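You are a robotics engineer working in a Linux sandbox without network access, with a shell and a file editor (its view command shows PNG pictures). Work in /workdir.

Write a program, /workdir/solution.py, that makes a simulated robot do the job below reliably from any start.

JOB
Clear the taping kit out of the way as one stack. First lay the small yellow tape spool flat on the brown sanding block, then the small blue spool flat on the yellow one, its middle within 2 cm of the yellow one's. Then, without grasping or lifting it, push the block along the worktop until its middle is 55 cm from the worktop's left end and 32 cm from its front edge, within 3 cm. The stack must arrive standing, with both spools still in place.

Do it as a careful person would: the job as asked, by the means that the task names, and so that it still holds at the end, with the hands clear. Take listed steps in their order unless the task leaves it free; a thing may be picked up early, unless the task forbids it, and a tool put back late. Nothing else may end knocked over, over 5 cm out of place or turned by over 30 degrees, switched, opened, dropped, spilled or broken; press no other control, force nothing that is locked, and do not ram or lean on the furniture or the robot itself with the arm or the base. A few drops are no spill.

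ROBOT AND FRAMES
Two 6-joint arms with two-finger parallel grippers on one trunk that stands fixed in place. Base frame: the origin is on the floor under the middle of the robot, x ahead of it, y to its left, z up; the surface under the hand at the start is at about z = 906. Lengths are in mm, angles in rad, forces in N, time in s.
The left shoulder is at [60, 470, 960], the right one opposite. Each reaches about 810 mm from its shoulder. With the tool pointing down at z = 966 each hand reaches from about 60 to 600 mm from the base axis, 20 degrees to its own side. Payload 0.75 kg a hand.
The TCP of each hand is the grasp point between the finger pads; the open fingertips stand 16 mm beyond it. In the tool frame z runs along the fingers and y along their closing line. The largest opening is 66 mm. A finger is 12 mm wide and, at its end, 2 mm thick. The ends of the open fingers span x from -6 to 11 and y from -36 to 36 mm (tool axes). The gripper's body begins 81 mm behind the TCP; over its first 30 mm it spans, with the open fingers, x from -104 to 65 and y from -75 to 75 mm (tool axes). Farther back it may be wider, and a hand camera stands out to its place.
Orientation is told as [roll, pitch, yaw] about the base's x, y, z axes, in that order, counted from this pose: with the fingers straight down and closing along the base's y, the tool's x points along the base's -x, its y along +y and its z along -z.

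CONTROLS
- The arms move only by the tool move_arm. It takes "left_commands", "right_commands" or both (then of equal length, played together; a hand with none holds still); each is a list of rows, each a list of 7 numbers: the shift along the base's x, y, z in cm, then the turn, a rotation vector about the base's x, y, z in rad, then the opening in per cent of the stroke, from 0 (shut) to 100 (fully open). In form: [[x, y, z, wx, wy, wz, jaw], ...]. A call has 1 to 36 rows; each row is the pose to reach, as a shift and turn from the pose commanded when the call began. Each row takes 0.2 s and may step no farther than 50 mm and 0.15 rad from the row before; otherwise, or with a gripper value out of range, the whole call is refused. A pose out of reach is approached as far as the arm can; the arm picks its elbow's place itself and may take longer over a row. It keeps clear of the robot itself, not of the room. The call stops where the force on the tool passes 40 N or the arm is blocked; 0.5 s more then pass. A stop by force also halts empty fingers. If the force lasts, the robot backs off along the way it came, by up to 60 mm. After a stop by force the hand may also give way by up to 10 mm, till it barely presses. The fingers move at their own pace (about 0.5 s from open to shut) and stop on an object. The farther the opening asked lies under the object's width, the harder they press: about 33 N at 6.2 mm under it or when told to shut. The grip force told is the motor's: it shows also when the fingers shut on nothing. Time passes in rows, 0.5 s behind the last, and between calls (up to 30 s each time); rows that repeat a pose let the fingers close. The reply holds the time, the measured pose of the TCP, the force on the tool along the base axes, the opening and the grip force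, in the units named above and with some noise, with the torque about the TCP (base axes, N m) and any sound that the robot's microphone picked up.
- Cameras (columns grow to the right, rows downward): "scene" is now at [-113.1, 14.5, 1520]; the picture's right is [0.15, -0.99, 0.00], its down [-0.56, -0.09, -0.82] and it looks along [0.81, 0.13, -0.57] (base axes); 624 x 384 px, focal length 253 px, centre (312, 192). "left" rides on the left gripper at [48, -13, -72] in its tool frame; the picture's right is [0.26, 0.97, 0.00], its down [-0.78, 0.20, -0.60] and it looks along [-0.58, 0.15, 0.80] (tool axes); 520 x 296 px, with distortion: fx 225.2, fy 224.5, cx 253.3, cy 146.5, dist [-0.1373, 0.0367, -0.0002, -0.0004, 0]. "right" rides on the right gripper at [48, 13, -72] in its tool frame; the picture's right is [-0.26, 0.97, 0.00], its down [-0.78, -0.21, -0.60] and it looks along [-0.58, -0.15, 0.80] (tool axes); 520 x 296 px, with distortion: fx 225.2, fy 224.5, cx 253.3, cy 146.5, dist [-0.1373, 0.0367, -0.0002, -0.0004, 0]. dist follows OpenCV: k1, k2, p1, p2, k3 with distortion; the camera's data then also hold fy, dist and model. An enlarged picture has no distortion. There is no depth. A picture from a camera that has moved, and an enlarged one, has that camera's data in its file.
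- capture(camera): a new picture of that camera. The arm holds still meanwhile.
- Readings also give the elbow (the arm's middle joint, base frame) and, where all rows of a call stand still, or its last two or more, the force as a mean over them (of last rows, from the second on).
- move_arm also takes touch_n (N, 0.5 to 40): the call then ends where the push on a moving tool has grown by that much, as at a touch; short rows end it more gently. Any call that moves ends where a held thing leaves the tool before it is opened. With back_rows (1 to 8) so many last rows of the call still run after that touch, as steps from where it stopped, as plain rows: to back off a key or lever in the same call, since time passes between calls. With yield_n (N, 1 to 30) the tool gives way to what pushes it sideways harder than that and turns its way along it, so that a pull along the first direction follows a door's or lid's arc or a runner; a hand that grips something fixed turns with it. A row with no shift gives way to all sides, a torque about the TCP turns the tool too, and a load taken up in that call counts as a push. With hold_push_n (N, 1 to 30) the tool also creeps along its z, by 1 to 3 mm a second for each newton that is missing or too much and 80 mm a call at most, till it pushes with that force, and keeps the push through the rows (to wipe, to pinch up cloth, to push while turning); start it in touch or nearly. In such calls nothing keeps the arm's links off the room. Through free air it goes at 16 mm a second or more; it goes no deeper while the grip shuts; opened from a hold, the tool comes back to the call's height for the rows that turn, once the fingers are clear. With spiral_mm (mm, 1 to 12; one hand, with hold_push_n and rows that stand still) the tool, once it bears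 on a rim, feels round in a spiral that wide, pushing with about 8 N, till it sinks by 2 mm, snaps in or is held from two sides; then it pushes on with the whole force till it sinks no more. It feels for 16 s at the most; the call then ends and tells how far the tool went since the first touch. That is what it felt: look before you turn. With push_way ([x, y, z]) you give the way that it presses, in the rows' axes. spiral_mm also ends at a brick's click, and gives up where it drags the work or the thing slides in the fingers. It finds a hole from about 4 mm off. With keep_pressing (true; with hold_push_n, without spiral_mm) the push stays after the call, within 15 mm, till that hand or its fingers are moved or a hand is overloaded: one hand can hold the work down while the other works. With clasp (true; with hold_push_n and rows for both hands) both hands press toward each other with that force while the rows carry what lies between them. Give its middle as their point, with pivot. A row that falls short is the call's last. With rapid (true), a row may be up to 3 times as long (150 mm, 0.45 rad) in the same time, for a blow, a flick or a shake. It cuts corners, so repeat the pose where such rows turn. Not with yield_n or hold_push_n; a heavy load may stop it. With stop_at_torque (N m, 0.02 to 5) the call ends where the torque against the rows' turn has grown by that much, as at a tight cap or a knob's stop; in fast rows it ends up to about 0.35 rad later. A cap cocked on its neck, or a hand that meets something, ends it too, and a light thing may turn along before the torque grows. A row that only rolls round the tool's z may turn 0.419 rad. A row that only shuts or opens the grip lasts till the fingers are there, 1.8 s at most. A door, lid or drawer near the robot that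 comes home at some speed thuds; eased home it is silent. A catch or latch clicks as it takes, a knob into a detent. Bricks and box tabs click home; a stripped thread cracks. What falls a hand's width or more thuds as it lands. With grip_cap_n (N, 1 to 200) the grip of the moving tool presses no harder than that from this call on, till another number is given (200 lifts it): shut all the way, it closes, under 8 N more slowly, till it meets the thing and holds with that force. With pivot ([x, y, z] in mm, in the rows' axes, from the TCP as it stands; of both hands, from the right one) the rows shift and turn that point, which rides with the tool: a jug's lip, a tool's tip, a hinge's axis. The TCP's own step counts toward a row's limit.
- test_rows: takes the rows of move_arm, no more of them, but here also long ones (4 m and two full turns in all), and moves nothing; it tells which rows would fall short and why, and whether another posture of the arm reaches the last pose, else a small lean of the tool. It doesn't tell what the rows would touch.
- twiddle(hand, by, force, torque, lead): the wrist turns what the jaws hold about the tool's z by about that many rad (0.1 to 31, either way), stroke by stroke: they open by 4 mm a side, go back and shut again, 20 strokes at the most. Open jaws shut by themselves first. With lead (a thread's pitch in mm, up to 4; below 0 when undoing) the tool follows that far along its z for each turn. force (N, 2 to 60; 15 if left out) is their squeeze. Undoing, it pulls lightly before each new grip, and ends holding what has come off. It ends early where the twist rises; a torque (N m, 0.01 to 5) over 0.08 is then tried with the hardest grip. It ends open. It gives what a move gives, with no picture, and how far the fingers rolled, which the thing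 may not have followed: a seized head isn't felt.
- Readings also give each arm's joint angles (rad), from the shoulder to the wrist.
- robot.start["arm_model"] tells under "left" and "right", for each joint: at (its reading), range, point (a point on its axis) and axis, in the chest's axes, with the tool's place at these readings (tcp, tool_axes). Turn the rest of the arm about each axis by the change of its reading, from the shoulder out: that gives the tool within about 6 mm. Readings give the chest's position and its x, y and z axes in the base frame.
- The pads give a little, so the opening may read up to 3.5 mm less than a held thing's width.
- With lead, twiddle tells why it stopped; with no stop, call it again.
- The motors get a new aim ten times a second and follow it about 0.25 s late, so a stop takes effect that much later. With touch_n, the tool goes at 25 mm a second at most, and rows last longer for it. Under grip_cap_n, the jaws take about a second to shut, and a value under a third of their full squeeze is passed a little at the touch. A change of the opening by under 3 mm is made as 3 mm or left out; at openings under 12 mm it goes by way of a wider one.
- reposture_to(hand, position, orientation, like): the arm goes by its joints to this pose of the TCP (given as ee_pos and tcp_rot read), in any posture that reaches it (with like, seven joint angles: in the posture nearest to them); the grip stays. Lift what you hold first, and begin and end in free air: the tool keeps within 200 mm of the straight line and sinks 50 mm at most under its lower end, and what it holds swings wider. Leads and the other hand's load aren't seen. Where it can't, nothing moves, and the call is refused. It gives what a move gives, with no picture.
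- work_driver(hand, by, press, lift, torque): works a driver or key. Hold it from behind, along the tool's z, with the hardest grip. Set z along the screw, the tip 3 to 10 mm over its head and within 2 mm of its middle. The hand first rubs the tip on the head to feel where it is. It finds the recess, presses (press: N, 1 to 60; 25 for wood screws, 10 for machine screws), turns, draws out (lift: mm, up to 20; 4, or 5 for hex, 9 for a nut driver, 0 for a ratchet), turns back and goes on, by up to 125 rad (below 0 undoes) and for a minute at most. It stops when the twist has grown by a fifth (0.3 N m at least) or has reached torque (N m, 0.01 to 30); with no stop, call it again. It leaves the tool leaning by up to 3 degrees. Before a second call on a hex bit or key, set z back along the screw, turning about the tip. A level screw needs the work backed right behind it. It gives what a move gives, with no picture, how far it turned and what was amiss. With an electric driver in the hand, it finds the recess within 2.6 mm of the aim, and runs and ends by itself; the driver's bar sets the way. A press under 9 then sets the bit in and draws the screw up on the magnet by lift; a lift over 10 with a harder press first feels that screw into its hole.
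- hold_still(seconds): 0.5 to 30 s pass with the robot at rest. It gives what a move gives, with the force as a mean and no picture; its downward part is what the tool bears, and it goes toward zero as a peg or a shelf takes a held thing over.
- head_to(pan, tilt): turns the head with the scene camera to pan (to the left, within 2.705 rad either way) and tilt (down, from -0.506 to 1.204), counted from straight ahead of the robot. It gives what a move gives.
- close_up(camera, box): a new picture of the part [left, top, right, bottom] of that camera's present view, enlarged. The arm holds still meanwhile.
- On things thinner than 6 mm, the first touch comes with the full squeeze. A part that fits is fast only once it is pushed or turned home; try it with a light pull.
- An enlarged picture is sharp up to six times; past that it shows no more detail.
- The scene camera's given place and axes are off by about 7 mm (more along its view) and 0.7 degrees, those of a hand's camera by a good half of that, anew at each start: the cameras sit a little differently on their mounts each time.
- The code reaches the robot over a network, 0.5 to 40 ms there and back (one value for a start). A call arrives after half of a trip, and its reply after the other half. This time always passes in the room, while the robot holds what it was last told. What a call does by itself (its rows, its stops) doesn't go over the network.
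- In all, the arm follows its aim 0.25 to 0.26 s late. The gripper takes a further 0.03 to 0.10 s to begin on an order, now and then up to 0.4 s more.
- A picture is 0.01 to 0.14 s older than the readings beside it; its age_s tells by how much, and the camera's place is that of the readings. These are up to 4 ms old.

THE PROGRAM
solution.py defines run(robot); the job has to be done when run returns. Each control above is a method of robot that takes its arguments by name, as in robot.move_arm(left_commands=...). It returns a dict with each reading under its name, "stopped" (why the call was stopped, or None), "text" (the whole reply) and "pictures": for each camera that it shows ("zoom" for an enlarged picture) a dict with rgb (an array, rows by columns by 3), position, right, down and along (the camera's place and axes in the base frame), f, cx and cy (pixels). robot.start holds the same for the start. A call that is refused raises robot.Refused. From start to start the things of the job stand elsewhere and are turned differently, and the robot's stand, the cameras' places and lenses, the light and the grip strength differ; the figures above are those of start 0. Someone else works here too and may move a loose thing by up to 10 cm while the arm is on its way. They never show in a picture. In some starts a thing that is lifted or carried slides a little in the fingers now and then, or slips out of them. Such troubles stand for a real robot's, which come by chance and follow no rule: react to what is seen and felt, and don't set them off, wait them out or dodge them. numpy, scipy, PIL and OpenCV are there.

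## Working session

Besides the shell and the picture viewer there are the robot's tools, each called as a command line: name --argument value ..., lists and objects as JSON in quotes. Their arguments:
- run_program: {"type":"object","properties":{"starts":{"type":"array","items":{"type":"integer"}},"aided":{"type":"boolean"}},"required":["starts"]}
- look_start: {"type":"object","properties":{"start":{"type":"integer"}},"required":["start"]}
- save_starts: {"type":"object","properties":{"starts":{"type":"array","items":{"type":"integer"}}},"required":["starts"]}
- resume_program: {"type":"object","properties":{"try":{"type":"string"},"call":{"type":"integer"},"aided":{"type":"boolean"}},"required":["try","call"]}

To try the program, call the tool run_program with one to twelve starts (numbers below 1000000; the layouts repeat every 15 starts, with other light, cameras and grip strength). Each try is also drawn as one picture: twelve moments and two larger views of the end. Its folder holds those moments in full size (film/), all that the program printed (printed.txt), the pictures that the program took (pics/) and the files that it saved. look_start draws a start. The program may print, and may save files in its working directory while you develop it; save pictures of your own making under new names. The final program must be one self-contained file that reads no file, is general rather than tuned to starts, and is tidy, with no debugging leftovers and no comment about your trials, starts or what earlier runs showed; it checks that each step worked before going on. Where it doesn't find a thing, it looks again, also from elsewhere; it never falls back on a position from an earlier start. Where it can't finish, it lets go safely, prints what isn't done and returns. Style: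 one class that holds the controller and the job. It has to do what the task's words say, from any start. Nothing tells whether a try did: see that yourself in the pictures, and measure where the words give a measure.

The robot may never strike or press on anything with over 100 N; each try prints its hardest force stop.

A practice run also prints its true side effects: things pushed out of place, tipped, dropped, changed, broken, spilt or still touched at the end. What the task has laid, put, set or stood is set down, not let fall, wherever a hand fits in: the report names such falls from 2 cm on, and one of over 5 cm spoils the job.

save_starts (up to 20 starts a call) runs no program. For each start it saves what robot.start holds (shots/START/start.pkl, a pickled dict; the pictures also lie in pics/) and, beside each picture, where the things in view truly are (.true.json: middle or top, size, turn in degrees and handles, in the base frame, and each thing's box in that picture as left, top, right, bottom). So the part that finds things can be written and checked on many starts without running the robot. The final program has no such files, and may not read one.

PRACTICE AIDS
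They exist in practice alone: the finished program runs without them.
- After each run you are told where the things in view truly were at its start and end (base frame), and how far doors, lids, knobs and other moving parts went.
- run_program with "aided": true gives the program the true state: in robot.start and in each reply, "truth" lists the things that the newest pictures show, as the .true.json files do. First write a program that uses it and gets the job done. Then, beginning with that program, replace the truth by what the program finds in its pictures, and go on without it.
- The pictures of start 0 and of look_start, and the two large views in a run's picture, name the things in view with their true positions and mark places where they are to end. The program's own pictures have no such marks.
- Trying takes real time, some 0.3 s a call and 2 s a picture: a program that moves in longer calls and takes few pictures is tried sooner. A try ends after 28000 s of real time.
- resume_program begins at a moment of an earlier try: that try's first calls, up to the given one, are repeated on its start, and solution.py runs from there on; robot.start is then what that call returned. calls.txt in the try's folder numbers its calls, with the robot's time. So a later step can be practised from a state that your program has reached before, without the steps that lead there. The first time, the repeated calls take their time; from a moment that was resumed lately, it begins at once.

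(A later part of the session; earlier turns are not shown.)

```bash
cd /workdir; sed -n 420,800p dev/main.py
```

```text
    slopes = np.arange(-slack, slack, 0.005)
    lines = np.array([np.median(map_coordinates(response, [rows + s * spans, cols], order=1), axis=1)
                      for s in slopes])
    strength = (lines if crease else np.abs(lines)).max(axis=0)
    met = np.flatnonzero(strength > max(0.025, 0.15 * strength.max()))
    if not len(met):
        return None
    row = met[0] + strength[met[0]:met[0] + (40 if crease else 10)].argmax()
    best = np.abs(lines[:, row]).argmax()
    near = np.abs(rows - row - slopes[best] * spans) < (20 if crease else 6)
    signed = np.where(near, response * np.sign(lines[best, row]), 0)
    keep = signed.max(axis=0) > 0.4 * strength[row]
    return grid[signed.argmax(axis=0), cols[0]][keep]


def fit_worktop(eye, foot, yaw, front, left, back):
    """The worktop's front left corner and yaw, with the turn and shift that set the camera right.

    The front edge and the back are parallel, the left end is square to them, and the block's foot,
    whose distance is known from its size, stands on the top.
    """
    def shift(x):
        return (TOP - eye[2] - (turn([*x[:2], 0]) @ (foot - eye))[2]) * UP

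    def misfit(x):
        errors = [x[:2] / 0.015]
        for points, side, offset, noise in ((front, 0, x[3], 3), (left, np.pi / 2, x[4], 4), (back, 0, x[5], 12)):
            if points is not None:
                moved = eye + shift(x)
                flat = at_height(moved, moved + (points - eye) @ turn([*x[:2], 0]).T, TOP)
                errors.append((flat @ heading(x[2] + side) - offset) / noise)
        return np.concatenate(errors)

    start = [0, 0, yaw, np.median(front @ heading(yaw)), np.median(left @ heading(yaw + np.pi / 2)),
             0 if back is None else np.median(back @ heading(yaw))]
    x = least_squares(misfit, start, loss="soft_l1", x_scale=[0.01] * 3 + [5] * 3).x
    corner = x[3] * heading(x[2]) + x[4] * heading(x[2] + np.pi / 2) + TOP * UP
    return corner, x[2], turn([*x[:2], 0]), shift(x)


class TapingKitJob:
    """The controller of head and arms, and the job.

    A step that does not work out raises RuntimeError; the job then looks anew and goes on from
    what it sees.
    """

    def __init__(self, robot):
        self.robot = robot
        self.reading = robot.start
        self.arms = [self.make_arm(name, side) for name, side in (("left", 1), ("right", -1))]
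        self.gaze = (0.1, 0.8)
        self.head_pose = None
        self.head_turn, self.head_shift = np.eye(3), np.zeros(3)
        self.corner = self.worktop_yaw = self.goal = None
        self.things = {}
        self.clutter = np.empty((0, 3))
        self.hand_shape, self.finger_shape = hand_points(), shut_finger_points()
        self.attempts = []
        self.missing = "nothing is stacked"

    def make_arm(self, name, side):
        model, picture = self.reading["arm_model"][name], self.reading["pictures"][name]
        chest, chest_axes = np.array(self.reading["chest position"]), np.array(self.reading["chest axes"])
        arm = SimpleNamespace(
            name=name, side=side, zero=np.array(model["at"])[JOINTS],
            axes=unit(np.array(model["axis"])[JOINTS] @ chest_axes),
            points=chest + np.array(model["point"])[JOINTS] @ chest_axes,
            tcp=chest + model["tcp"] @ chest_axes,
            tool=Rotation.from_matrix((model["tool_axes"] @ chest_axes).T).as_matrix(),
            drag=np.zeros(6), jaw=OPEN, held=None, parked=None, lens=None,
            twist=np.eye(3),        # from the tool's axes as read to its true ones
            shift=np.zeros(3))      # from the head camera's positions to this arm's
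        tcp, rot = self.read_pose(arm)
        arm.mount_pos, arm.mount_axes = (picture["position"] - tcp) @ rot, camera_axes(picture) @ rot
        return arm

    # ------------------------------------------------------------ moving

    def read_pose(self, arm):
        rot = Rotation.from_euler("xyz", self.reading[f"{arm.name}_tcp_rot"]).as_matrix() @ TOOL_DOWN
        return np.array(self.reading[f"{arm.name}_ee_pos"]), rot

    def pose(self, arm):
        """The grip point and the tool's true axes."""
        tcp, rot = self.read_pose(arm)
        return tcp + rot @ GRIP, rot @ arm.twist

    def play(self, arm, rows, **options):
        self.reading = self.robot.move_arm(**{f"{arm.name}_commands": rows}, **options)
        return self.reading["stopped"]

    def glide(self, arm, point, rot, speed):
        """One straight move of the grip point, with the joints' friction allowed for."""
        start, start_rot = self.pose(arm)
        swing = turn_vector(rot @ start_rot.T)
        count = int(5 * max(np.linalg.norm(point - start) / speed, np.linalg.norm(swing) / 0.35))
        shares = np.cumsum([0.5] + [1.0] * count + [0.6, 0.25])
        q = inverse(arm, *self.read_pose(arm), np.array(self.reading[f"{arm.name}_joint angles"])[JOINTS])
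        commands = [command_for(arm, q, arm.drag)]
        for share in shares / shares[-1]:
            axes = turn(share * swing) @ start_rot @ arm.twist.T
            last, q = q, inverse(arm, start + share * (point - start) - axes @ GRIP, axes, q)
            arm.drag = np.clip(arm.drag + (q - last) / 0.002, -1, 1)
            commands.append(command_for(arm, q, arm.drag))
        for first in range(0, len(commands) - 1, 36):
            base, base_rot = commands[first]
            stopped = self.play(arm, [[*((p - base) / 10).tolist(), *turn_vector(r @ base_rot.T).tolist(), arm.jaw]
                                      for p, r in commands[first + 1:first + 37]])
            if stopped:
                arm.drag = np.zeros(6)
                raise RuntimeError(f"the {arm.name} arm stopped: {stopped}")

    def move(self, arm, point, rot=None, within=None, speed=100.0):
        """Move the grip point; with within, correct until it is read that near."""
        rot = self.pose(arm)[1] if rot is None else rot
        arm.parked = None
        for number in range(4):
            self.glide(arm, point, rot, speed)
            miss = np.linalg.norm(self.pose(arm)[0] - point)
            if within is None or miss <= within:
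                break
            if number and miss > within + 6:
                raise RuntimeError(f"the {arm.name} hand stays {miss:.0f} mm off its aim")

    def set_jaw(self, arm, jaw):
        arm.jaw = jaw
        self.play(arm, [[0.0] * 6 + [jaw]], grip_cap_n=SQUEEZE)

    def spare_reach(self, arm, points, rot):
        """How much farther the arm could stretch with the grip point at any of these points."""
        wrists = np.array(points) - rot @ GRIP - 200 * rot[:, 2] - arm.points[1]
        return min(WRIST_REACH - np.linalg.norm(wrists, axis=1).max(), apart(wrists, 0).min() - 120)

    def rise(self, arm):
        """Draw the empty hand back along its fingers until it is above everything."""
        point, rot = self.pose(arm)
        missing = TOP + 95 + arm.shift[2] - point[2]
        if missing > 12:
            way = unit(-rot[:, 2] + 0.3 * UP)
            self.move(arm, point + way * missing / way[2], rot, speed=70)

    def park(self, place=0):
        """Take both hands out of the head camera's way."""
        point, pitch = PARKS[place]
        for arm in self.arms:
            if arm.parked != place:
                self.rise(arm)
                arm.jaw = OPEN
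                self.move(arm, np.array(point) * (1, arm.side, 1), tool_rot(0, pitch))
                arm.parked = place

    # ------------------------------------------------------------ head camera

    def head_view(self, picture):
        axes = camera_axes(picture)
        return make_view(picture, picture["position"] + self.head_shift @ axes, self.head_turn @ axes)

    def overviews(self):
        """Wide pictures from one head pose after another, then with the hands parked elsewhere."""
        for place, (pan, tilt) in itertools.product(range(len(PARKS)), HEAD_TURNS):
            self.park(place)
            pose = (self.gaze[0] + pan, self.gaze[1] + tilt)
            if pose != self.head_pose:
                self.reading = self.robot.head_to(pan=pose[0], tilt=pose[1])
                self.head_pose = pose
            yield self.head_view(self.robot.capture(camera="scene")["pictures"]["scene"])

    def close_up(self, view, point):
        if view.near:
            return view
        size = view.size / np.clip(np.linalg.norm(point - view.pos) / view.focal[0] * 1.6, 1, 6)
        corner = np.clip(project(view, point) - size / 2, 0, view.size - size)
        box = np.r_[corner, corner + size].tolist()
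        return self.head_view(self.robot.close_up(camera="scene", box=box)["pictures"]["zoom"])

    def find(self, view, kind, covers):
        """The thing of this kind, measured in a close-up; its height comes from its size."""
        yaws = [a * UP for a in np.arange(-0.3, 0.31, 0.06)]
        for guess in itertools.islice(patches(view, kind), 4):
            zoom = self.close_up(view, guess.pos)
            if kind == "block":
                found = locate(zoom, guess, 22, (40, 40, 0.01, 0.2), covers, yaws)
            else:
                found = locate(zoom, guess, 36, (60, 60, 0.1, 0.001), covers)
                if not found or tilt_of(found) > LEVEL:
                    found = locate_leaning(zoom, guess, covers) or found
            if found and -15 < found.pos[2] - TOP < 90:
                return found
        return None

    def survey(self):
        """Measure the worktop's left end and front edge, and from them the block's goal."""
        block = next(filter(None, (self.find(view, "block", ()) for view in self.overviews())), None)
        if block is None:
            raise RuntimeError("the sanding block is not to be seen")
        self.gaze = (float(bearing(block.pos + (150, 130, 0))), 0.8)
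        for view in self.overviews():
            block = self.find(view, "block", ())
            if block is None:
                continue
            foot = block.pos - BLOCK[2] * UP
            origin = at_height(view.pos, foot, TOP)
            front = trace_line(view, origin, np.pi, (20, 480), (-330, 330), 0.3)
            if front is None:
                continue
            yaw = -np.arctan(np.polyfit(front[:, 1], front[:, 0], 1)[0])
            origin -= np.median((origin - front) @ heading(yaw)) * heading(yaw)
            left = trace_line(view, origin + 270 * heading(yaw), yaw + np.pi / 2, (60, 900), (-250, 250), 0.07)
            if left is None:
                continue
            length = np.median((left - origin) @ heading(yaw + np.pi / 2))
            origin += (length - 480) * heading(yaw + np.pi / 2)
            back = trace_line(view, origin, yaw, (420, 900), (-430, 430), 0.06, crease=True)
            self.corner, self.worktop_yaw, rot, shift = fit_worktop(view.pos, foot, yaw, front, left, back)
            self.head_turn, self.head_shift = view.axes @ rot.T @ view.axes.T, view.axes @ shift
            self.goal = self.corner + turn(self.worktop_yaw * UP) @ (FROM_FRONT, -FROM_LEFT, 0)
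            return
        raise RuntimeError("the worktop's edges are not to be seen")

    def from_edges(self, points):
        """Distances from the worktop's front edge and left end."""
        return ((points - self.corner) @ turn(self.worktop_yaw * UP))[..., :2] * (1, -1)

    def look(self):
        """Find the three things anew, and mark whatever else stands on the worktop."""
        self.things = things = {}
        views = []
        for view in self.overviews():
            views.append(view)
            for kind in ("blue", "yellow", "block"):
                covers = [item for item in things.values() if item.kind != kind]
                found = self.find_under(view, kind) or self.find(view, kind, covers)
                if found:
                    things[kind] = self.settle(view, found)
            if len(things) == 3:
                break
        grid = np.array(list(itertools.product(range(150, 800, 8), range(-800, 800, 8), [TOP])))
        others = views[0].masks["coloured"] & ~covered(views[0], things.values(), 4)
        taken = (sample(others, project(views[0], grid)) > 0.5) & (self.from_edges(grid) > 0).all(axis=1)
        self.clutter = grid[taken] + CLUTTER_H * UP
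        for arm in self.arms:
            if len(things) < 3 and "block" in things:
                self.attempt(self.look_from_hand, arm)
                self.park()

    def find_under(self, view, kind):
        """The yellow spool, by the white tape on it, where the blue one lies on it."""
        blue = self.things.get("blue")
        if kind != "yellow" or not blue or blue.pos[2] < TOP + 1.5 * SPOOL_H or tilt_of(blue) > LEVEL:
            return None
        guess = thing("tape", blue.pos - SPOOL_H * UP)
        found = locate(self.close_up(view, guess.pos), guess, 17, (10, 3, 0.005, 0.001), [blue])
        return found and thing(kind, at_height(view.pos, found.pos, guess.pos[2]))

    @staticmethod
    def settle(view, item):
        """Put a level thing exactly at the nearest height that it can rest at."""
        levels = TOP + np.array([BLOCK[2]] if item.kind == "block" else
                                [SPOOL_H, 2 * SPOOL_H, BLOCK[2] + SPOOL_H, BLOCK[2] + 2 * SPOOL_H])
        if tilt_of(item) > LEVEL:
            return item
        level = levels[np.abs(levels - item.pos[2]).argmin()]
        return thing(item.kind, at_height(view.pos, item.pos, level), level_turn(item.rot[:, 2]) @ item.rot)

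    # ------------------------------------------------------------ hand cameras

    def calibrate(self, arm, picture):
        """Find how the camera truly sits on the hand, from the open fingers in its picture."""
        view = make_view(picture, arm.mount_pos, arm.mount_axes)
        fingers = locate(view, thing("fingers", (0, 0, 0)), 15, (10, 10, 0.007, 0.007))
        if fingers and (not arm.lens or fingers.quality > arm.lens.quality):
            arm.lens = SimpleNamespace(pos=(arm.mount_pos - fingers.pos) @ fingers.rot,
                                       axes=arm.mount_axes @ fingers.rot, quality=fingers.quality)
        if not arm.lens:
            raise RuntimeError(f"the {arm.name} fingertips are not to be made out")

    def hand_view(self, arm):
        """A picture from the hand, placed by the calibrated lens and the tool's true axes."""
        picture = self.robot.capture(camera=arm.name)["pictures"][arm.name]
        if not arm.lens or (arm.lens.quality < 0.85 and arm.jaw == OPEN):
            self.calibrate(arm, picture)
        rot = camera_axes(picture).T @ arm.mount_axes
        grip = picture["position"] + rot @ (GRIP - arm.mount_pos)
        rot = rot @ arm.twist
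        view = make_view(picture, grip + rot @ (arm.lens.pos - GRIP), arm.lens.axes @ rot.T, near=True)
        view.grip, view.tool = grip, rot
        return view

    def sight(self, arm, view, guess, span, doubt, covers=(), square=False):
        """Locate a thing from the hand.  A level thing also shows how the hand is truly tilted,
        and with square the block shows how the hand is truly turned."""
        steps = round(doubt[3] / 0.025)
        found = locate(view, guess, span, doubt, covers, np.outer(0.05 * np.arange(-steps, steps + 1), UP))
        if found is None:
            raise RuntimeError(f"the hand does not see the {NAMES[guess.kind]} where it was")
        if tilt_of(guess) < 0.01:
            fix = guess.rot @ found.rot.T if square else level_turn(found.rot[:, 2])
            arm.twist = turn(turn_vector(arm.twist @ view.tool.T @ fix @ view.tool))
            found.pos, found.rot = view.grip + fix @ (found.pos - view.grip), fix @ found.rot
        return found

    def match(self, arm, item, seen, allowed):
        """Take over how the hand's positions differ from the head's.  A jump in that means that the
        thing has been moved, unless the head has meanwhile found it at the same place again."""
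        if apart(seen.pos, item.pos + arm.shift) > allowed and len(self.attempts_at(item)) < 2:
            raise RuntimeError(f"the {NAMES[item.kind]} seems to have been moved")
        arm.shift = seen.pos - item.pos

    def look_from_hand(self, arm):
        """Look for what the head does not make out from this hand's side, measuring from the block."""
        block, others = self.things["block"], [t for t in self.things.values() if t.kind != "block"]
        way = unit((block.pos - arm.points[1]) * (1, 1, 0))
        back = max(170, apart(block.pos, arm.points[1]) - 480)
        self.move(arm, block.pos - back * way + 130 * UP, tool_rot(bearing(way), PITCHES[0]))
        guess, *covers = (thing(t.kind, t.pos + arm.shift, t.rot) for t in (block, *others))
        seen = self.sight(arm, self.hand_view(arm), guess, 42, (42, 42, 0.08, 0.1), covers, square=True)
        arm.shift = seen.pos - block.pos
        view = self.hand_view(arm)
        view.pos = view.pos - arm.shift
        for kind in NAMES.keys() - self.things.keys():
            found = self.find(view, kind, others)
            if found:
                self.things[kind] = self.settle(view, found)

    def holds(self, arm):
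        return 25 < self.reading[f"{arm.name}_opening"] < 58

    def check_load(self, arm):
        """Measure how the spool sits in the fingers.  Gives the picture and the spool."""
        if not self.holds(arm):
            raise RuntimeError(f"the {NAMES[arm.held.kind]} is not in the fingers")
        view = self.hand_view(arm)
        guess = thing(arm.held.kind, view.grip + view.tool @ arm.held.pos, view.tool @ arm.held.rot)
        leans = [a * view.tool[:, 1] for a in (-0.6, -0.3, 0, 0.3, 0.6)]
        spool = (locate(view, guess, 8, (10, 10, 0.1, 0.001))
                 or locate(view, guess, 18, (15, 15, 0.3, 0.001), turns=leans) or guess)
        arm.held = thing(spool.kind, (spool.pos - view.grip) @ view.tool, view.tool.T @ spool.rot)
        return view, spool

    # ------------------------------------------------------------ planning

    def note_attempt(self, arm, item, rot):
        self.attempts.append(SimpleNamespace(arm=arm, kind=item.kind, pos=item.pos, yaw=bearing(-rot[:, 0])))

    def attempts_at(self, item):
        return [old for old in self.attempts if old.kind == item.kind and apart(old.pos, item.pos) < 5]

    def obstacles(self, *but):
        return np.vstack([self.clutter] + [columns(t) for kind, t in self.things.items() if kind not in but])

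    @staticmethod
    def grip_point(spool, rot):
        """Where the grip point goes so that the fingertips stay just above what the spool lies on.
        A leaning spool leaves room for a deeper grip."""
        drop = (rot @ (GRIP - TIP_NEAR))[2]
        middle = spool.pos - SPOOL_H / 2 * spool.rot[:, 2] + min(8, 14 * tilt_of(spool)) * rot[:, 2]
        return middle + (TIP_CLEARANCE + drop - SPOOL_H / 2) * UP

    def best_yaw(self, arm, spool, pitch, tops, lift):
        """Cost and yaw of the best way for this hand to take or set down a spool lying there.
        Ways that were tried there before cost more."""
        radial = bearing(spool.pos - arm.points[1])
        tops = tops[apart(tops, spool.pos) < 200]
        tried = np.array([old.yaw for old in self.attempts_at(spool) if old.arm is arm])
        options = [(np.inf, radial)]
        for yaw in radial + np.arange(-1.5, 1.51, 0.15):
            rot = tool_rot(yaw, pitch)
            point = self.grip_point(spool, rot)
            spare = self.spare_reach(arm, point + arm.shift + [lift * UP, -LOOK_BACK * rot[:, 2]], rot)
            if spare < 0:
                continue
            room = clearance(point + self.hand_shape @ rot.T, tops)
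            cost = (abs(yaw - radial) + 0.25 * max(0, 18 - room) + 2 * max(0, 5 - room)
                    + 0.02 * max(0, 20 - spare) + (np.abs(wrap(tried - yaw)) < 0.35).sum())
            if tilt_of(spool) > LEVEL:
                axis = spool.rot[:, 2] @ rot
                cost += 25 * abs(axis[1]) + 6 * max(0, 0.8 - abs(axis @ HAND_SIGHT))
            options.append((cost, yaw))
        return min(options)
```

```bash
cd /workdir; sed -n 800,1150p dev/main.py; cat dev/build.sh dev/tail.py dev/faults.py dev/show.py dev/tl.sh dev/sum.sh
```

```text
    def plan_carry(self, spool, base, arms=None):
        """The best arm and tool axes for taking the spool and laying it on base."""
        laid = thing(spool.kind, base.pos + SPOOL_H * UP)
        around_spool, around_base = self.obstacles(spool.kind), self.obstacles(spool.kind, base.kind)
        if spool.pos[2] > TOP + 1.5 * SPOOL_H and tilt_of(spool) < LEVEL:
            around_spool = around_spool[around_spool[:, 2] > spool.pos[2] - SPOOL_H + 1]
        around_base = around_base[around_base[:, 2] > base.pos[2] + 1]
        plans = []
        for arm, pitch in itertools.product(arms or self.arms, PITCHES):
            take_cost, take_yaw = self.best_yaw(arm, spool, pitch, around_spool, lift=35)
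            lay_cost, lay_yaw = self.best_yaw(arm, laid, pitch, around_base, lift=15)
            plans.append(SimpleNamespace(cost=take_cost + lay_cost + 2 * pitch, arm=arm,
                                         take=tool_rot(take_yaw, pitch), lay=tool_rot(lay_yaw, pitch)))
        return min(plans, key=lambda plan: plan.cost)

    def free_places(self, kind, near, block_room=125.0):
        """Bare places on the worktop for a spool, the nearest first."""
        grid = np.array(list(itertools.product(range(240, 640, 30), range(-600, 601, 30), [TOP])))
        tops = self.obstacles(kind)
        usable = ((self.from_edges(grid) > 65).all(axis=1) & (apart(grid[:, None], tops).min(axis=1) > 70)
                  & (apart(grid, self.things["block"].pos) > block_room))
        grid = grid[usable]
        return [thing("worktop", point) for point in grid[np.argsort(apart(grid, near))]]

    # ------------------------------------------------------------ the spools

    def take(self, arm, spool, rot):
        """Come down round the spool in steps, looking before each, grip it and lift it off."""
        self.note_attempt(arm, spool, rot)
        seen = thing(spool.kind, spool.pos + arm.shift, spool.rot)
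        self.move(arm, self.grip_point(seen, rot) - LOOK_BACK * rot[:, 2], rot)
        seen = self.sight(arm, self.hand_view(arm), seen, 42, (42, 42, 0.1, 0.001))
        self.match(arm, spool, seen, 32)
        for height, span, allowed in ((48, 14, 5.0), (23, 8, 2.5), (0, 6, 3.5)):
            back = height / -rot[2, 2]
            for _ in range(4):
                self.move(arm, self.grip_point(seen, rot) - back * rot[:, 2], rot, within=0.6 * allowed, speed=50)
                seen = self.sight(arm, self.hand_view(arm), seen, span, (span, span, 0.025, 0.001))
                miss = (self.pose(arm)[0] - self.grip_point(seen, rot)) @ rot + back * UP
                if np.linalg.norm(miss[:2] if back else miss) < allowed:
                    break
            else:
                raise RuntimeError(f"the fingers do not line up with the {NAMES[spool.kind]}")
        arm.shift = seen.pos - spool.pos
        point, rot = self.pose(arm)
        self.set_jaw(arm, SHUT)
        arm.held = thing(spool.kind, (seen.pos - point) @ rot * (1, 0, 1), rot.T @ seen.rot)
        if not self.holds(arm):
            raise RuntimeError(f"the fingers missed the {NAMES[spool.kind]}")
        self.move(arm, point + (CARRY_CLEARANCE + 5) * UP, rot, speed=40)
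        self.check_load(arm)

    def hover_point(self, arm, rot, over, gap):
        """The grip point at which the lowest part of load and fingers is gap above that point."""
        normal = rot @ arm.held.rot[:, 2]
        middle = rot @ arm.held.pos - SPOOL_H / 2 * normal
        lowest = min(middle[2] - SPOOL_H / 2 * abs(normal[2]) - SPOOL_R * np.linalg.norm(normal[:2]),
                     (rot @ (TIP_NEAR - GRIP))[2], (rot @ (TIP_FAR - GRIP))[2])
        return over - middle * (1, 1, 0) + (gap - lowest) * UP

    def carry(self, arm, over, rot):
        """Take the held spool over that point, keeping low until something lies in the way."""
        point, axes = self.pose(arm)
        tops = self.obstacles(arm.held.kind) + arm.shift
        way = np.linspace(point, over, 31)
        height = max(point[2] - self.hover_point(arm, axes, 0 * UP, CARRY_CLEARANCE)[2],
                     TOP + arm.shift[2] + 5)
        needed = np.where(apart(tops[:, None], way) < 64, tops[:, 2:], height).max(axis=0, initial=height)
        if needed.max() > height + 3:
            last = max(np.argmax(needed > height + 3) - 1, 0)
            axes = turn(last / 30 * turn_vector(rot @ axes.T)) @ axes
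            if apart(way[last], point) > 25:
                self.move(arm, self.hover_point(arm, axes, [*way[last, :2], height], CARRY_CLEARANCE), axes,
                          speed=80)
            self.move(arm, self.hover_point(arm, axes, [*way[last, :2], needed.max()], CARRY_CLEARANCE), axes,
                      within=6, speed=50)
        self.check_load(arm)
        self.move(arm, self.hover_point(arm, rot, [*over[:2], needed.max()], CARRY_CLEARANCE), rot, speed=70)

    def levelled(self, arm, rot, over):
        """The tool pitched, as far as the arm allows, so that the held spool is level."""
        normal = rot @ arm.held.rot[:, 2]
        yaw, pitch = yaw_and_pitch(rot)
        level = pitch + np.arctan2(normal @ heading(yaw), normal[2])
        wanted = 0.23 + np.clip(wrap(level - 0.23, np.pi), -0.43, 0.43)
        for share in (1.0, 0.75, 0.5, 0.25):
            option = tool_rot(yaw, pitch + share * (wanted - pitch))
            if self.spare_reach(arm, [over + 10 * UP], option) > 0:
                return option
        return rot

    def lay_on(self, arm, base, rot):
        """Lay the held spool on the middle of base.  The load hides the yellow spool from the hand,
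        so it is the block that is watched until the fingers open."""
        block = self.things["block"]
        seen, offset = thing("block", block.pos + arm.shift, block.rot), base.pos - block.pos

        def watch(span, doubt):
            view, spool = self.check_load(arm)
            covers = [spool] if base is block else [spool, thing(base.kind, seen.pos + offset)]
            return self.sight(arm, view, seen, span, doubt, covers), spool

        self.carry(arm, seen.pos + offset, rot)
        for number in range(4):
            seen, spool = watch(10 if number else 18, (8, 4, 0.01, 0.06))
            aim = seen.pos + offset
            level = self.levelled(arm, rot, aim)
            if apart(spool.pos, aim) < 4.5 and angle_between(level, rot) < 0.04:
                break
            rot = level
            self.move(arm, self.hover_point(arm, rot, aim, CARRY_CLEARANCE - 3), rot, within=3, speed=50)
        for gap in (0.0, -1.0, -2.0):
            self.move(arm, self.hover_point(arm, rot, aim, gap), rot, speed=20)
            seen, spool = watch(8, (3, 3, 0.003, 0.03))
            aim = seen.pos + offset
            if self.pose(arm)[0][2] < self.hover_point(arm, rot, aim, 2.5)[2]:
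                break
        self.let_go(arm)

    def lay_down(self, arm, place, rot):
        """Lay the held spool on a bare place of the worktop."""
        self.note_attempt(arm, thing(arm.held.kind, place.pos), rot)
        point = place.pos + arm.shift
        self.carry(arm, point, rot)
        self.check_load(arm)
        rot = self.levelled(arm, rot, point)
        self.move(arm, self.hover_point(arm, rot, point, 12), rot, within=3, speed=50)
        self.move(arm, self.hover_point(arm, rot, point, -2), rot, speed=20)
        self.let_go(arm)

    def let_go(self, arm):
        self.set_jaw(arm, OPEN)
        arm.held = None
        point, rot = self.pose(arm)
        self.move(arm, point + 25 * unit(UP - rot[:, 2]), rot, speed=35)
        self.rise(arm)

    def put_aside(self, arm):
        """Free the hand of a spool that cannot go where it was meant to."""
        self.set_jaw(arm, SHUT)
        point, rot = self.pose(arm)
        if not self.holds(arm):
            return self.let_go(arm)
        self.move(arm, point + 10 * UP, rot, speed=40)
        kind, pitch = arm.held.kind, yaw_and_pitch(rot)[1]
        tops = self.obstacles(kind)
        for place in self.free_places(kind, point, block_room=200):
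            cost, yaw = self.best_yaw(arm, thing(kind, place.pos + SPOOL_H * UP), pitch, tops, lift=15)
            if cost < 2:
                return self.lay_down(arm, place, tool_rot(yaw, pitch))
        raise RuntimeError(f"there is no free place for the {NAMES[kind]}")

    def shift_spool(self, spool, base=None):
        """Move a spool to a bare place; with base, to one from which it can be laid on that."""
        plans = []
        near = spool.pos if base is None else (spool.pos + base.pos) / 2
        for place in self.free_places(spool.kind, near)[:40]:
            plan = self.plan_carry(spool, place)
            plan.place = place
            plan.cost += apart(place.pos, spool.pos) / 400
            if base is not None and np.isfinite(plan.cost):
                plan.cost += self.plan_carry(thing(spool.kind, place.pos + SPOOL_H * UP), base).cost
            plans.append(plan)
        plan = min(plans, key=lambda plan: plan.cost, default=None)
        if plan is None or np.isinf(plan.cost):
            raise RuntimeError(f"the {NAMES[spool.kind]} is out of reach")
        self.take(plan.arm, spool, plan.take)
        self.lay_down(plan.arm, plan.place, plan.lay)

    def stack(self, spool, base):
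        plan = self.plan_carry(spool, base)
        if np.isinf(plan.cost) or tilt_of(spool) > 0.25:
            self.shift_spool(spool, base)
        else:
            self.take(plan.arm, spool, plan.take)
            self.lay_on(plan.arm, base, plan.lay)

    # ------------------------------------------------------------ the push

    def pushing_pose(self, arm, contact, inward, travel, tops):
        """Tool axes and grip point at which the shut fingers touch the block there, or None.

        They point nearly straight at the side if the arm reaches so far, and else more across it.
        """
        toward = wrap(bearing(contact - arm.points[1]) - bearing(inward))
        for slew, pitch in itertools.product(PUSH_SLEWS, PUSH_PITCHES):
            rot = tool_rot(bearing(inward) + np.copysign(slew, toward), pitch)
            fingers = self.finger_shape @ rot.T
            height = fingers[0, 2] * UP
            low = fingers[fingers[:, 2] - height[2] < BLOCK[2] - PUSH_HEIGHT - 1]
            start = contact - low[np.argmax(low @ inward)] * (1, 1, 0) - height
            if (self.spare_reach(arm, [start, start + travel], rot) > 0
                    and (slew == PUSH_SLEWS[0] or clearance(start + fingers, tops) > 4)):
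                return rot, start
        return None

    def spools_on(self, block):
        """The spools as they stand on the block when that has this pose."""
        old = self.things["block"]
        return [thing(kind, block.pos + block.rot @ ((self.things[kind].pos - old.pos) @ old.rot))
                for kind in ("yellow", "blue")]

    def plan_stroke(self, arm, block, goal):
        """The next stroke of the shut fingers on a side of the block, or None.

        Strokes go square to the side, so that the fingers do not rub along it, and steer by touching
        it off its middle.  A wide miss along the worktop is made up first.
        """
        way = (goal - block.pos) * (1, 1, 0)
        inland, along = heading(self.worktop_yaw), heading(self.worktop_yaw + np.pi / 2)
        faces = [(sign * block.rot[:, i], BLOCK[i] / 2, BLOCK[1 - i] / 2) for i in (0, 1) for sign in (1, -1)]
        tops = np.vstack([self.clutter + arm.shift, *map(columns, self.spools_on(block))])
        for axis in (along, inland) if abs(way @ along) > 12 + 0.3 * abs(way @ inland) else (inland, along):
            axis = axis * np.sign(way @ axis)
            if way @ axis < 5:
                continue
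            inward, depth, width = max(faces, key=lambda face: face[0] @ axis)
            length = min(STROKE * 2 * width / BLOCK[0], (way @ axis) / (inward @ axis))
            steer = np.arctan2(way @ np.cross(UP, axis), max(way @ axis, STEERING_LENGTH))
            askew = wrap(bearing(inward) - bearing(axis)) - np.clip(steer, -STEERING_ANGLE, STEERING_ANGLE)
            resistance = depth ** 2 + FRICTION_RADIUS ** 2
            offset = np.clip(askew * resistance / STEERING_LENGTH, 20 - width, width - 20)
            swing = -offset * length / resistance * UP
            lever = offset * np.cross(UP, inward) - depth * inward
            after = thing("block", block.pos + length * turn(swing / 2) @ inward, turn(swing) @ block.rot)
            contact = block.pos + lever + (PUSH_HEIGHT - BLOCK[2]) * UP
            travel = after.pos - block.pos + turn(swing) @ lever - lever
            pose = self.pushing_pose(arm, contact, inward, travel, tops)
            if pose:
                return SimpleNamespace(arm=arm, rot=pose[0], start=pose[1], inward=inward, travel=travel,
                                       after=after)
        return None

    def first_stroke(self, goal):
        """The stroke that the push begins with, by the hand that is nearer if it can; or None."""
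        block = self.things["block"]
        arms = sorted(self.arms, key=lambda arm: apart(goal, arm.points[1]))
        strokes = (self.plan_stroke(arm, thing("block", block.pos + arm.shift, block.rot), goal + arm.shift)
                   for arm in arms)
        return next(filter(None, strokes), None)

    def push(self):
        """Push one side of the block toward the goal, looking again after each stroke.  A long push
        stops short, so that the last stretch begins with a new look from the head."""
        block, inland = self.things["block"], heading(self.worktop_yaw)
        last = (self.goal - block.pos) @ inland < 2 * LAST_STRETCH
        goal = self.goal if last else self.goal - LAST_STRETCH * inland
        stroke = first = self.first_stroke(goal)
        if first is None:
            raise RuntimeError("no hand reaches a side of the block to push it from")
        arm, stand = first.arm, first.start
        seen = thing("block", block.pos + arm.shift, block.rot)
        higher = 15 * (len(self.attempts_at(block)) % 3)
        self.note_attempt(arm, block, first.rot)
        for number in range(12):
            arm.jaw = OPEN
            self.move(arm, stand - 80 * stroke.rot[:, 2] + (12 + higher) * UP, stroke.rot)
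            view, spools = self.hand_view(arm), self.spools_on(seen)
            if number == 0:
                seen = self.sight(arm, view, seen, 40, (30, 30, 0.08, 0.1), spools, square=True)
                self.match(arm, block, seen, 15 if last else 25)
            else:
                seen = self.sight(arm, view, seen, 24, (15, 10, 0.03, 0.2), spools)
            stroke = self.plan_stroke(arm, seen, goal + arm.shift)
            if not stroke or stroke.inward @ first.inward < 0.7 or angle_between(stroke.rot, first.rot) > 0.9:
                break
            if angle_between(stroke.rot, self.pose(arm)[1]) > (0.2 if number else 0.05):
                stand = stroke.start
                continue
            self.set_jaw(arm, SHUT)
            run_up = stroke.start - PUSH_RUN_UP * stroke.inward
            stand, seen = stroke.start + stroke.travel, stroke.after
            self.move(arm, run_up - 25 * stroke.rot[:, 2], stroke.rot, speed=60)
            self.move(arm, run_up, stroke.rot, within=2, speed=40)
            self.move(arm, stand, stroke.rot, speed=25)
            self.move(arm, stand - 12 * stroke.inward - 30 * stroke.rot[:, 2], stroke.rot, speed=50)
        self.rise(arm)

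    # ------------------------------------------------------------ the job

    def lies_on(self, kind, below, within):
        spool, base = self.things[kind], self.things[below]
        offset = np.abs((spool.pos - base.pos) @ base.rot)
        sideways = np.hypot(offset[0] / 2, offset[1]) if below == "block" else np.hypot(*offset[:2])
        return tilt_of(spool) < LEVEL and abs(spool.pos[2] - base.pos[2] - SPOOL_H) < 3 and sideways < within

    def step(self):
        """Look, and do the first part of the job that is missing.  True when none is."""
        self.look()
        yellow, blue, block = (self.things.get(kind) for kind in ("yellow", "blue", "block"))
        blue_raised = blue and blue.pos[2] > TOP + 1.3 * SPOOL_H
        if block and blue_raised and not yellow:
            self.missing = "the yellow spool is not to be seen under the blue one"
            self.shift_spool(blue)
            return False
        if not (yellow and blue and block):
            raise RuntimeError("not to be seen: " + ", ".join(NAMES[k] for k in NAMES if k not in self.things))
        stacked, miss = self.lies_on("blue", "yellow", 12), apart(block.pos, self.goal)
        if not self.lies_on("yellow", "block", 16 if stacked else 9):
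            self.missing = "the spools are not stacked on the block, and it is not pushed"
            if blue_raised and (apart(blue.pos, block.pos) < 75 or apart(blue.pos, yellow.pos) < 50):
                self.shift_spool(blue)
            else:
                self.stack(yellow, block)
        elif not stacked:
            self.missing = "the blue spool is not on the yellow one, and the block is not pushed"
            self.stack(blue, yellow)
        elif miss > 24 or (miss > 13 and self.first_stroke(self.goal)):
            self.missing = f"the block was last seen {miss:.0f} mm from its place"
            self.push()
        else:
            return True
        return False

    def attempt(self, action, *arguments):
        try:
            return action(*arguments)
        except (RuntimeError, self.robot.Refused) as trouble:
            print(f"Trouble: {trouble}.")
            return False

    def free_hands(self):
        for arm in self.arms:
            if arm.held:
                self.put_aside(arm)
        self.park()

    def work(self):
        self.free_hands()
        if self.goal is None:
            self.survey()
        return self.step()

    def run(self):
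        if any(self.attempt(self.work) for _ in range(ROUNDS)):
            front, left = self.from_edges(self.things["block"].pos)
            print(f"Done: the stack stands {left:.0f} mm from the left end and {front:.0f} mm from the front.")
        else:
            self.attempt(self.free_hands)
            print(f"Not done: {self.missing}.")


def run(robot):
    TapingKitJob(robot).run()
#!/bin/bash
# build.sh [MODE SEED LO HI]
cd /workdir
cat dev/main.py dev/tail.py > solution.py
if [ -n "$1" ]; then sed "s/@MODE@/$1/; s/@SEED@/${2:-0}/; s/@LO@/${3:-20}/; s/@HI@/${4:-70}/" dev/faults.py >> solution.py; fi
python -c "import ast;ast.parse(open('solution.py').read())"


# ======== dev logging
import pickle as _pk, traceback as _tb, time as _time
_LOG = []
_DBG = []
_print = print
def print(*a, file=None):
    s = ' '.join(str(x) for x in a); _DBG.append(s)
    if s.startswith(('Trouble', 'Done', 'Not done', 'Traceback', '   STOPPED')): _print(s[:600])
_STATE = {'truth': None, 'n': 0}
_locate = locate
def locate(view, guess, span, doubt, covers=(), turns=((0, 0, 0),)):
    covers = list(covers)
    f = _locate(view, guess, span, doubt, covers, turns)
    _LOG.append(('locate', _STATE['n'], view.pos, view.axes, vars(guess).copy(), span, doubt, [vars(c).copy() for c in covers], turns, f and vars(f).copy()))
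    print(f"   locate {guess.kind} pic{_STATE['n']} span {span}:", None if f is None else f"{f.pos.round(1)} d {(f.pos-guess.pos).round(1)} tilt {np.degrees(f.rot[:2,2]).round(1)} yaw {np.degrees(bearing(f.rot[:,0])):.1f} q {f.quality:.2f}")
    return f
class _Spy:
    def __init__(s, r): s.r = r; s.start = r.start; s.Refused = r.Refused
    def __getattr__(s, name):
        def call(**kw):
            r = getattr(s.r, name)(**kw); _STATE['n'] += 1
            _LOG.append((name, _STATE['n'], kw, r))
            t = r.get('truth')
            if t:
                t = [(x['name'][:6], x['centre'], x.get('tilt'), x.get('yaw') if 'block' in x['name'] else '') for x in t if 'spool' in x['name'] or 'block' in x['name']]
                if t != _STATE['truth'] and len(t) == 3: print('      truth', _STATE['n'], t); _STATE['truth'] = t
            if r.get('stopped'): print('   STOPPED', _STATE['n'], r['stopped'])
            return r
        return call
def _wrap(name):
    f = getattr(TapingKitJob, name)
    def g(self, *a, **k):
        print(f"> {name} call {_STATE['n']} t {self.reading.get('time_s')}", *[getattr(x, 'name', None) or getattr(x, 'kind', None) or (f"yaw {np.degrees(bearing(-x[:,0])):.0f} pitch {np.arccos(-x[2,2]):.2f}" if getattr(x, 'shape', 0) == (3, 3) else '') for x in a])
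        r = f(self, *a, **k)
        if name == 'survey': print('   goal', self.goal.round(1), 'yaw', np.degrees(self.worktop_yaw).round(2))
        if name == 'look':
            print('   things', {k: t.pos.round(1).tolist() for k, t in self.things.items()}, 'to go', 'block' in self.things and (self.goal - self.things['block'].pos)[:2].round(1))
            _LOG.append(('look', _STATE['n'], {k: vars(t).copy() for k, t in self.things.items()}, self.goal))
        return r
    setattr(TapingKitJob, name, g)
for _n in ('survey', 'look', 'take', 'lay_on', 'lay_down', 'put_aside', 'shift_spool', 'push', 'let_go', 'look_from_hand'): _wrap(_n)
_glide = TapingKitJob.glide
def _g(self, arm, point, rot, speed, *a, **k):
    p0 = self.pose(arm)[0]; q0 = np.array(self.reading[f"{arm.name}_joint angles"])[JOINTS]; d0 = arm.drag.copy()
    q0 = inverse(arm, *self.read_pose(arm), q0)
    try: return _glide(self, arm, point, rot, speed, *a, **k)
    finally:
        p, r = self.pose(arm)
        q1 = inverse(arm, *self.read_pose(arm), np.array(self.reading[f"{arm.name}_joint angles"])[JOINTS]); ax = rot @ arm.twist.T
        qt = inverse(arm, point - ax @ GRIP, ax, q1); pts = forward(arm, qt)[3]
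        _LOG.append(('glide', _STATE['n'], arm.name, q0, qt, q1, d0, arm.drag.copy(), 0.6 * apart(pts[4], pts[1]) + 0.4 * apart(pts[2], pts[1]) + 15, speed, p - point))
        print(f"     glide {_STATE['n']} {arm.name} to {point.round(1)} len {np.linalg.norm(point-p0):.0f} err {(p-point).round(1)} rot {np.degrees(np.linalg.norm(turn_vector(r@rot.T))):.1f} F {np.linalg.norm(self.reading[arm.name+'_wrist_force']):.0f} open {self.reading[arm.name+'_opening']}")
TapingKitJob.glide = _g
_plan = TapingKitJob.plan_stroke
_pp = TapingKitJob.pushing_pose
def _q(self, arm, contact, *a):
    _STATE['contact'] = contact
    return _pp(self, arm, contact, *a)
TapingKitJob.pushing_pose = _q
def _p(self, arm, block, goal):
    s = _plan(self, arm, block, goal)
    _LOG.append(('stroke', _STATE['n'], arm.name, block.pos.copy(), block.rot.copy(), goal, s and dict(rot=s.rot, inward=s.inward, travel=s.travel, contact=_STATE['contact'], after=vars(s.after).copy())))
    print(f"   stroke {arm.name} way {(goal-block.pos)[:2].round(0)}", s and f"in {np.degrees(bearing(s.inward)):.0f} tool {np.degrees(bearing(-s.rot[:,0])):.0f} offset {(_STATE['contact']-block.pos)@np.cross(UP,s.inward):.1f} travel {s.travel[:2].round(0)}")
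    return s
TapingKitJob.plan_stroke = _p
def run(robot):
    np.set_printoptions(suppress=True, linewidth=200)
    _LOG.append(('start', 0, None, robot.start)); t0 = _time.process_time()
    try: TapingKitJob(_Spy(robot)).run()
    except Exception: print(_tb.format_exc())
    finally:
        print('cpu', round(_time.process_time() - t0), 's'); open('debug.txt', 'w').write('\n'.join(_DBG) + '\n'); _pk.dump(_LOG, open('log.pkl', 'wb'))

# ======== dev fault injection (practice only)
_MODE = "@MODE@"
_F = {'left': 1, 'rng': None}
def _rng(self):
    if _F['rng'] is None:
        _F['rng'] = np.random.default_rng(int(self.robot.start['pictures']['scene']['rgb'].astype(int).sum()) + @SEED@)
    return _F['rng']
if _MODE == 'stale':          # the believed place of one thing is wrong, as if it had been moved since the look
    _look = TapingKitJob.look
    def _l(self):
        _look(self); rng = _rng(self)
        if 'plan' not in _F: _F['plan'] = [(0, 'yellow'), (0, 'block'), (1, 'blue'), (1, 'block'), (2, 'block')][rng.integers(5)]
        if len(self.things) < 3 or not _F['left']: return
        stage = 0 if not self.lies_on('yellow', 'block', 16) else 1 if not self.lies_on('blue', 'yellow', 12) else 2
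        if stage == _F['plan'][0]:
            _F['left'] = 0
            d = rng.uniform(30, 100) * heading(rng.uniform(0, 6.28))
            kinds = [_F['plan'][1]] + (['yellow', 'blue'][:stage] if _F['plan'][1] == 'block' else [])
            for k in kinds: self.things[k].pos = self.things[k].pos + d
            print('Trouble INJECTED stale', stage, kinds, d.round(0))
    TapingKitJob.look = _l
if _MODE == 'goal':           # the goal is elsewhere, as if the block had been moved
    _survey = TapingKitJob.survey
    def _s(self):
        _survey(self); rng = _rng(self)
        d = rng.uniform(60, 100) * heading(rng.uniform(0, 6.28)); d[0] = -abs(d[0]) * 0.6 if d[0] > 0 else d[0]
        self.goal = self.goal + d
        print('Trouble INJECTED goal', d.round(0))
    TapingKitJob.survey = _s
if _MODE in ('dropY', 'dropB'):   # the fingers lose the spool at some distance from where it goes
    _carry = TapingKitJob.carry
    def _c(self, arm, over, rot):
        rng = _rng(self)
        if _F['left'] and arm.held.kind == ('yellow' if _MODE == 'dropY' else 'blue') and over[2] - arm.shift[2] > TOP + 20:
            _F['left'] = 0
            p = self.pose(arm)[0]; way = unit((p - over) * (1, 1, 0)); dist = rng.uniform(@LO@, @HI@)
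            _carry(self, arm, over + dist * way, rot)
            print('Trouble INJECTED drop', arm.held.kind, round(dist))
            self.play(arm, [[0.0] * 6 + [100.0]])
            p, r = self.pose(arm); arm.jaw = OPEN
            self.move(arm, p + 22 * UP, r, speed=60)
            self.set_jaw(arm, SHUT)
        _carry(self, arm, over, rot)
    TapingKitJob.carry = _c
if _MODE == 'blind':          # the head cannot make out one spool until a hand has gone for it
    _find = TapingKitJob.find
    def _f(self, view, kind, covers):
        if 'kind' not in _F: _F['kind'] = ('yellow', 'blue')[_rng(self).integers(2)]; print('Trouble INJECTED blind', _F['kind'])
        if kind == _F['kind'] and not view.near and not any(a.kind == kind for a in self.attempts): return None
        return _find(self, view, kind, covers)
    TapingKitJob.find = _f
import sys
from rep import *
ims=[]
for a in sys.argv[1:]:
    run,n,kind=a.split(':'); L,E=load(f'../runs/{run}/log.pkl')
    e=[e for e in E if e.n==int(n) and e.guess.kind==kind][-1]
    im=draw(e,[(e.found,(255,0,0))]+([(e.guess,(0,255,0))] if e.found is None or np.linalg.norm(e.found.pos-e.guess.pos)>6 else []),780/e.pic['rgb'].shape[1])[:444]
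    cv2.putText(im,a+(' q%.2f'%e.found.quality if e.found else ' None'),(5,435),0,.55,(255,255,0),1); ims.append(im)
if len(ims)%2: ims.append(ims[0]*0)
Image.fromarray(np.vstack([np.hstack(ims[i:i+2]) for i in range(0,len(ims),2)])).save('a.png')
#!/bin/bash
awk '/INJECTED/{f=1} f' ../runs/$1/debug.txt | grep -v "glide" | grep -E "^>|Trouble|locate ($3)|truth|things" | cut -c1-150 | sed "s/'thread', //g; s/'sandin', //" | uniq | head -${2:-20}
#!/bin/bash
for d in /workdir/runs/$1_start*; do echo "== $(basename $d) $(grep -c '^> look' $d/debug.txt) looks, $(grep -c '^> shift' $d/debug.txt) shifts, $(grep -c 'glide' $d/debug.txt) glides; $(grep -m1 'to go' $d/debug.txt | sed 's/.*to go/to go/')"; grep -E "Trouble|STOP|Done|Not done|: None|Error|line " $d/debug.txt | cut -c1-190 | head -${2:-12}; done
```

```bash
cd /workdir/runs/022_start77; ls; ls film pics | head -80; grep -n "" calls.txt | sed -n 118,136p | cut -c1-200; awk '/> push/{f=1} f' debug.txt | head -70 | cut -c1-200
```

```text
calls.txt
debug.txt
film
film.png
log.pkl
pics
printed.txt
solution.py
film:
00_0s.png
01_8s.png
02_39s.png
03_61s.png
04_91s.png
05_115s.png
06_149s.png
07_188s.png
08_220s.png
09_240s.png
10_298s.png
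11_334s.png

pics:
000_left.json
000_left.png
000_right.json
000_right.png
000_scene.json
000_scene.png
005_scene.json
005_scene.png
006_zoom.json
006_zoom.png
008_scene.json
008_scene.png
009_zoom.json
009_zoom.png
010_scene.json
010_scene.png
011_zoom.json
011_zoom.png
012_zoom.json
012_zoom.png
013_zoom.json
013_zoom.png
016_left.json
016_left.png
018_left.json
018_left.png
024_left.json
024_left.png
027_left.json
027_left.png
031_left.json
031_left.png
033_left.json
033_left.png
036_left.json
036_left.png
038_left.json
038_left.png
044_scene.json
044_scene.png
045_zoom.json
045_zoom.png
046_zoom.json
046_zoom.png
047_zoom.json
047_zoom.png
049_left.json
049_left.png
052_left.json
052_left.png
055_left.json
055_left.png
057_left.json
057_left.png
061_left.json
061_left.png
065_left.json
065_left.png
076_scene.json
076_scene.png
077_zoom.json
077_zoom.png
078_zoom.json
078_zoom.png
079_zoom.json
118:118 149.1 s move_arm
119:119 149.1 s capture
120:120 149.1 s close_up
121:121 149.2 s close_up
122:122 149.3 s close_up
123:123 154.2 s move_arm
124:124 154.2 s capture
125:125 158.2 s move_arm
126:126 160.1 s move_arm
127:127 161.8 s move_arm
128:128 164.9 s move_arm
129:129 166.7 s move_arm
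130:130 168.2 s move_arm
131:131 168.2 s capture
132:132 170.4 s move_arm
133:133 170.4 s capture
134:134 174.0 s move_arm
135:135 176.2 s move_arm
136:136 177.9 s move_arm
> push call 122 t 149.1
   stroke left way [115.   9.] in -0 tool -15 offset -1.6 travel [38. -1.]
     glide 123 left to [ 368.6  153.6 1003.9] len 365 err [-1.1  1.7 -5.1] rot 1.1 F 15 open 65.9
   locate block pic124 span 40: [444.6 145.6 936. ] d [-2.7  0.2 -0.8] tilt [0.8 1.3] yaw 91.4 q 1.00
   stroke left way [115.   9.] in -0 tool -15 offset -1.6 travel [38. -1.]
     glide 126 left to [380.4 146.  945.1] len 57 err [ 0.2  3.2 -0.1] rot 0.3 F 7 open 0.0
     glide 127 left to [393.  142.7 923.7] len 25 err [ 0.5 -0.4  1. ] rot 0.4 F 10 open 0.0
      truth 128 [('thread', [482.0, 151.0, 943.0], 0, ''), ('sandin', [486.0, 154.0, 921.0], 0, -74.0), ('thread', [537.0, 201.0, 917.0], 7, '')]
     glide 128 left to [445.1 142.1 923.7] len 52 err [-1.2  1.1 -1.9] rot 0.5 F 17 open 0.0
      truth 129 [('thread', [483.0, 151.0, 943.0], 0, ''), ('sandin', [487.0, 154.0, 921.0], 0, -74.0), ('thread', [537.0, 202.0, 913.0], 0, '')]
     glide 129 left to [417.9 146.1 949.3] len 38 err [ 0.6 -0.8  1.9] rot 0.3 F 16 open 0.0
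     glide 130 left to [ 404.7  152.8 1003.9] len 55 err [-0.8 -0.1 -0.4] rot 0.5 F 9 open 65.9
   locate block pic131 span 24: [482.2 150.3 938. ] d [-1.   4.3  1.1] tilt [-0.4 -0.4] yaw 106.5 q 1.00
   stroke left way [78.  4.] in 17 tool 2 offset 5.3 travel [37. 13.]
     glide 132 left to [ 402.   142.1 1004.5] len 11 err [ 0.5  0.7 -0.8] rot 0.4 F 17 open 65.9
   locate block pic133 span 24: [479.8 149.1 934.6] d [-2.  -0.9 -2.9] tilt [0.8 0. ] yaw 106.3 q 0.99
   stroke left way [79.  5.] in 16 tool 1 offset 5.0 travel [37. 12.]
     glide 135 left to [416.3 138.1 943.8] len 62 err [-0.   1.2  0.7] rot 0.1 F 7 open 0.0
     glide 136 left to [429.4 138.4 922.5] len 26 err [-0.4 -0.5  0.1] rot 0.1 F 14 open 0.0
      truth 137 [('thread', [518.0, 162.0, 943.0], 0, ''), ('sandin', [523.0, 164.0, 921.0], 0, -74.0), ('thread', [569.0, 212.0, 913.0], 0, '')]
     glide 137 left to [479.8 154.8 922.5] len 53 err [-0.6 -0.4 -1.1] rot 0.2 F 15 open 0.0
      truth 138 [('thread', [519.0, 162.0, 943.0], 0, ''), ('sandin', [523.0, 164.0, 921.0], 0, -74.0), ('thread', [569.0, 212.0, 913.0], 0, '')]
     glide 138 left to [452.6 151.1 948.1] len 38 err [-0.9 -1.6  0.2] rot 0.2 F 17 open 0.0
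     glide 139 left to [ 437.9  153.8 1002.7] len 56 err [ 0.5  0.4 -0.6] rot 0.4 F 9 open 65.9
   locate block pic140 span 24: [518.5 159.4 937. ] d [0.6 2.3 1.3] tilt [-0.1  0.1] yaw 106.1 q 1.00
   stroke left way [42. -6.] in 16 tool 1 offset 8.3 travel [38. 14.]
     glide 142 left to [453.  151.9 945. ] len 63 err [ 2.2  2.1 -2.6] rot 0.3 F 7 open 0.0
     glide 143 left to [466.1 152.2 923.6] len 22 err [0.9 0.7 0.1] rot 0.4 F 14 open 0.0
      truth 144 [('thread', [556.0, 174.0, 943.0], 0, ''), ('sandin', [560.0, 176.0, 921.0], 0, -74.0), ('thread', [606.0, 223.0, 913.0], 0, '')]
     glide 144 left to [517.8 169.8 923.6] len 54 err [-1.4 -1.  -1. ] rot 0.4 F 18 open 0.0
     glide 145 left to [490.6 166.1 949.2] len 37 err [ 1.3 -0.2  1.2] rot 0.2 F 19 open 0.0
     glide 146 left to [ 476.   168.9 1003.8] len 56 err [-0.6  0.6 -1.4] rot 0.4 F 10 open 65.9
   locate block pic147 span 24: [556.1 172.  937.8] d [0.2 6.4 1.1] tilt [-0.4 -0.1] yaw 106.1 q 0.98
   stroke left way [  4. -18.] in -74 tool -59 offset 11.0 travel [  8. -18.]
     glide 148 left to [ 230.  470. 1120.] len 405 err [-0.1 -2.5  5.7] rot 1.1 F 9 open 65.9
> look call 148 t 203.4
   locate blue pic150 span 36: None
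   locate blue pic150 span 26: None
   locate blue pic150 span 26: None
   locate blue pic150 span 26: None
   locate blue pic150 span 26: None
   locate blue pic150 span 26: None
   locate yellow pic151 span 36: [567.9 176.3 950.8] d [-24.2  -6.   19.8] tilt [ 0.6 -0.3] yaw 107.6 q 1.00
   locate block pic152 span 22: [570.1 178.6 936.9] d [9.4 2.3 5.9] tilt [ 0.3 -0.2] yaw 106.3 q 1.00
   locate blue pic155 span 36: [619.6 222.9 920.4] d [  4.4  -1.9 -10.6] tilt [ 0.2 -0.2] yaw 120.2 q 1.00
   locate yellow pic156 span 36: None
   locate yellow pic156 span 26: None
   locate yellow pic156 span 26: None
   locate yellow pic156 span 26: None
   locate yellow pic156 span 26: None
   locate yellow pic156 span 26: None
   locate block pic157 span 22: [567.7 174.  939. ] d [7.1 1.3 8. ] tilt [ 0.3 -0.1] yaw 106.1 q 0.99
   things {'yellow': [568.2, 176.4, 950.5], 'block': [571.3, 175.0, 936.0], 'blue': [619.4, 222.9, 920.5]} to go [ 38.6 -14.3]
> take call 157 t 206.9 left blue yaw 28 pitch 0.60
     glide 158 left to [ 551.1  188.4 1004.5] len 443 err [-1.2  2.5 -5.4] rot 1.3 F 24 open 65.9
   locate blue pic159 span 42: None
Trouble: the hand does not see the blue spool where it was.
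     glide 160 left to [ 230.  470. 1120.] len 441 err [ 2.3 -2.8  2.4] rot 1.2 F 6 open 65.9
> look call 160 t 220.4
   locate blue pic163 span 36: None
   locate blue pic163 span 26: None
   locate blue pic163 span 26: None
   locate blue pic163 span 26: None
   locate blue pic163 span 26: None
   locate blue pic163 span 26: None
   locate yellow pic164 span 36: [568.  176.5 950.7] d [-23.7  -5.   19.7] tilt [ 0.6 -0.2] yaw 16.6 q 0.99
   locate block pic165 span 22: [570.3 178.6 936.8] d [9.7 1.  5.8] tilt [ 0.3 -0.2] yaw 106.2 q 1.00
   locate blue pic168 span 36: [619.9 223.  920.2] d [  6.2  -1.8 -10.8] tilt [ 0.1 -0.2] yaw 127.5 q 1.00
   locate yellow pic169 span 36: None
   locate yellow pic169 span 26: None
```

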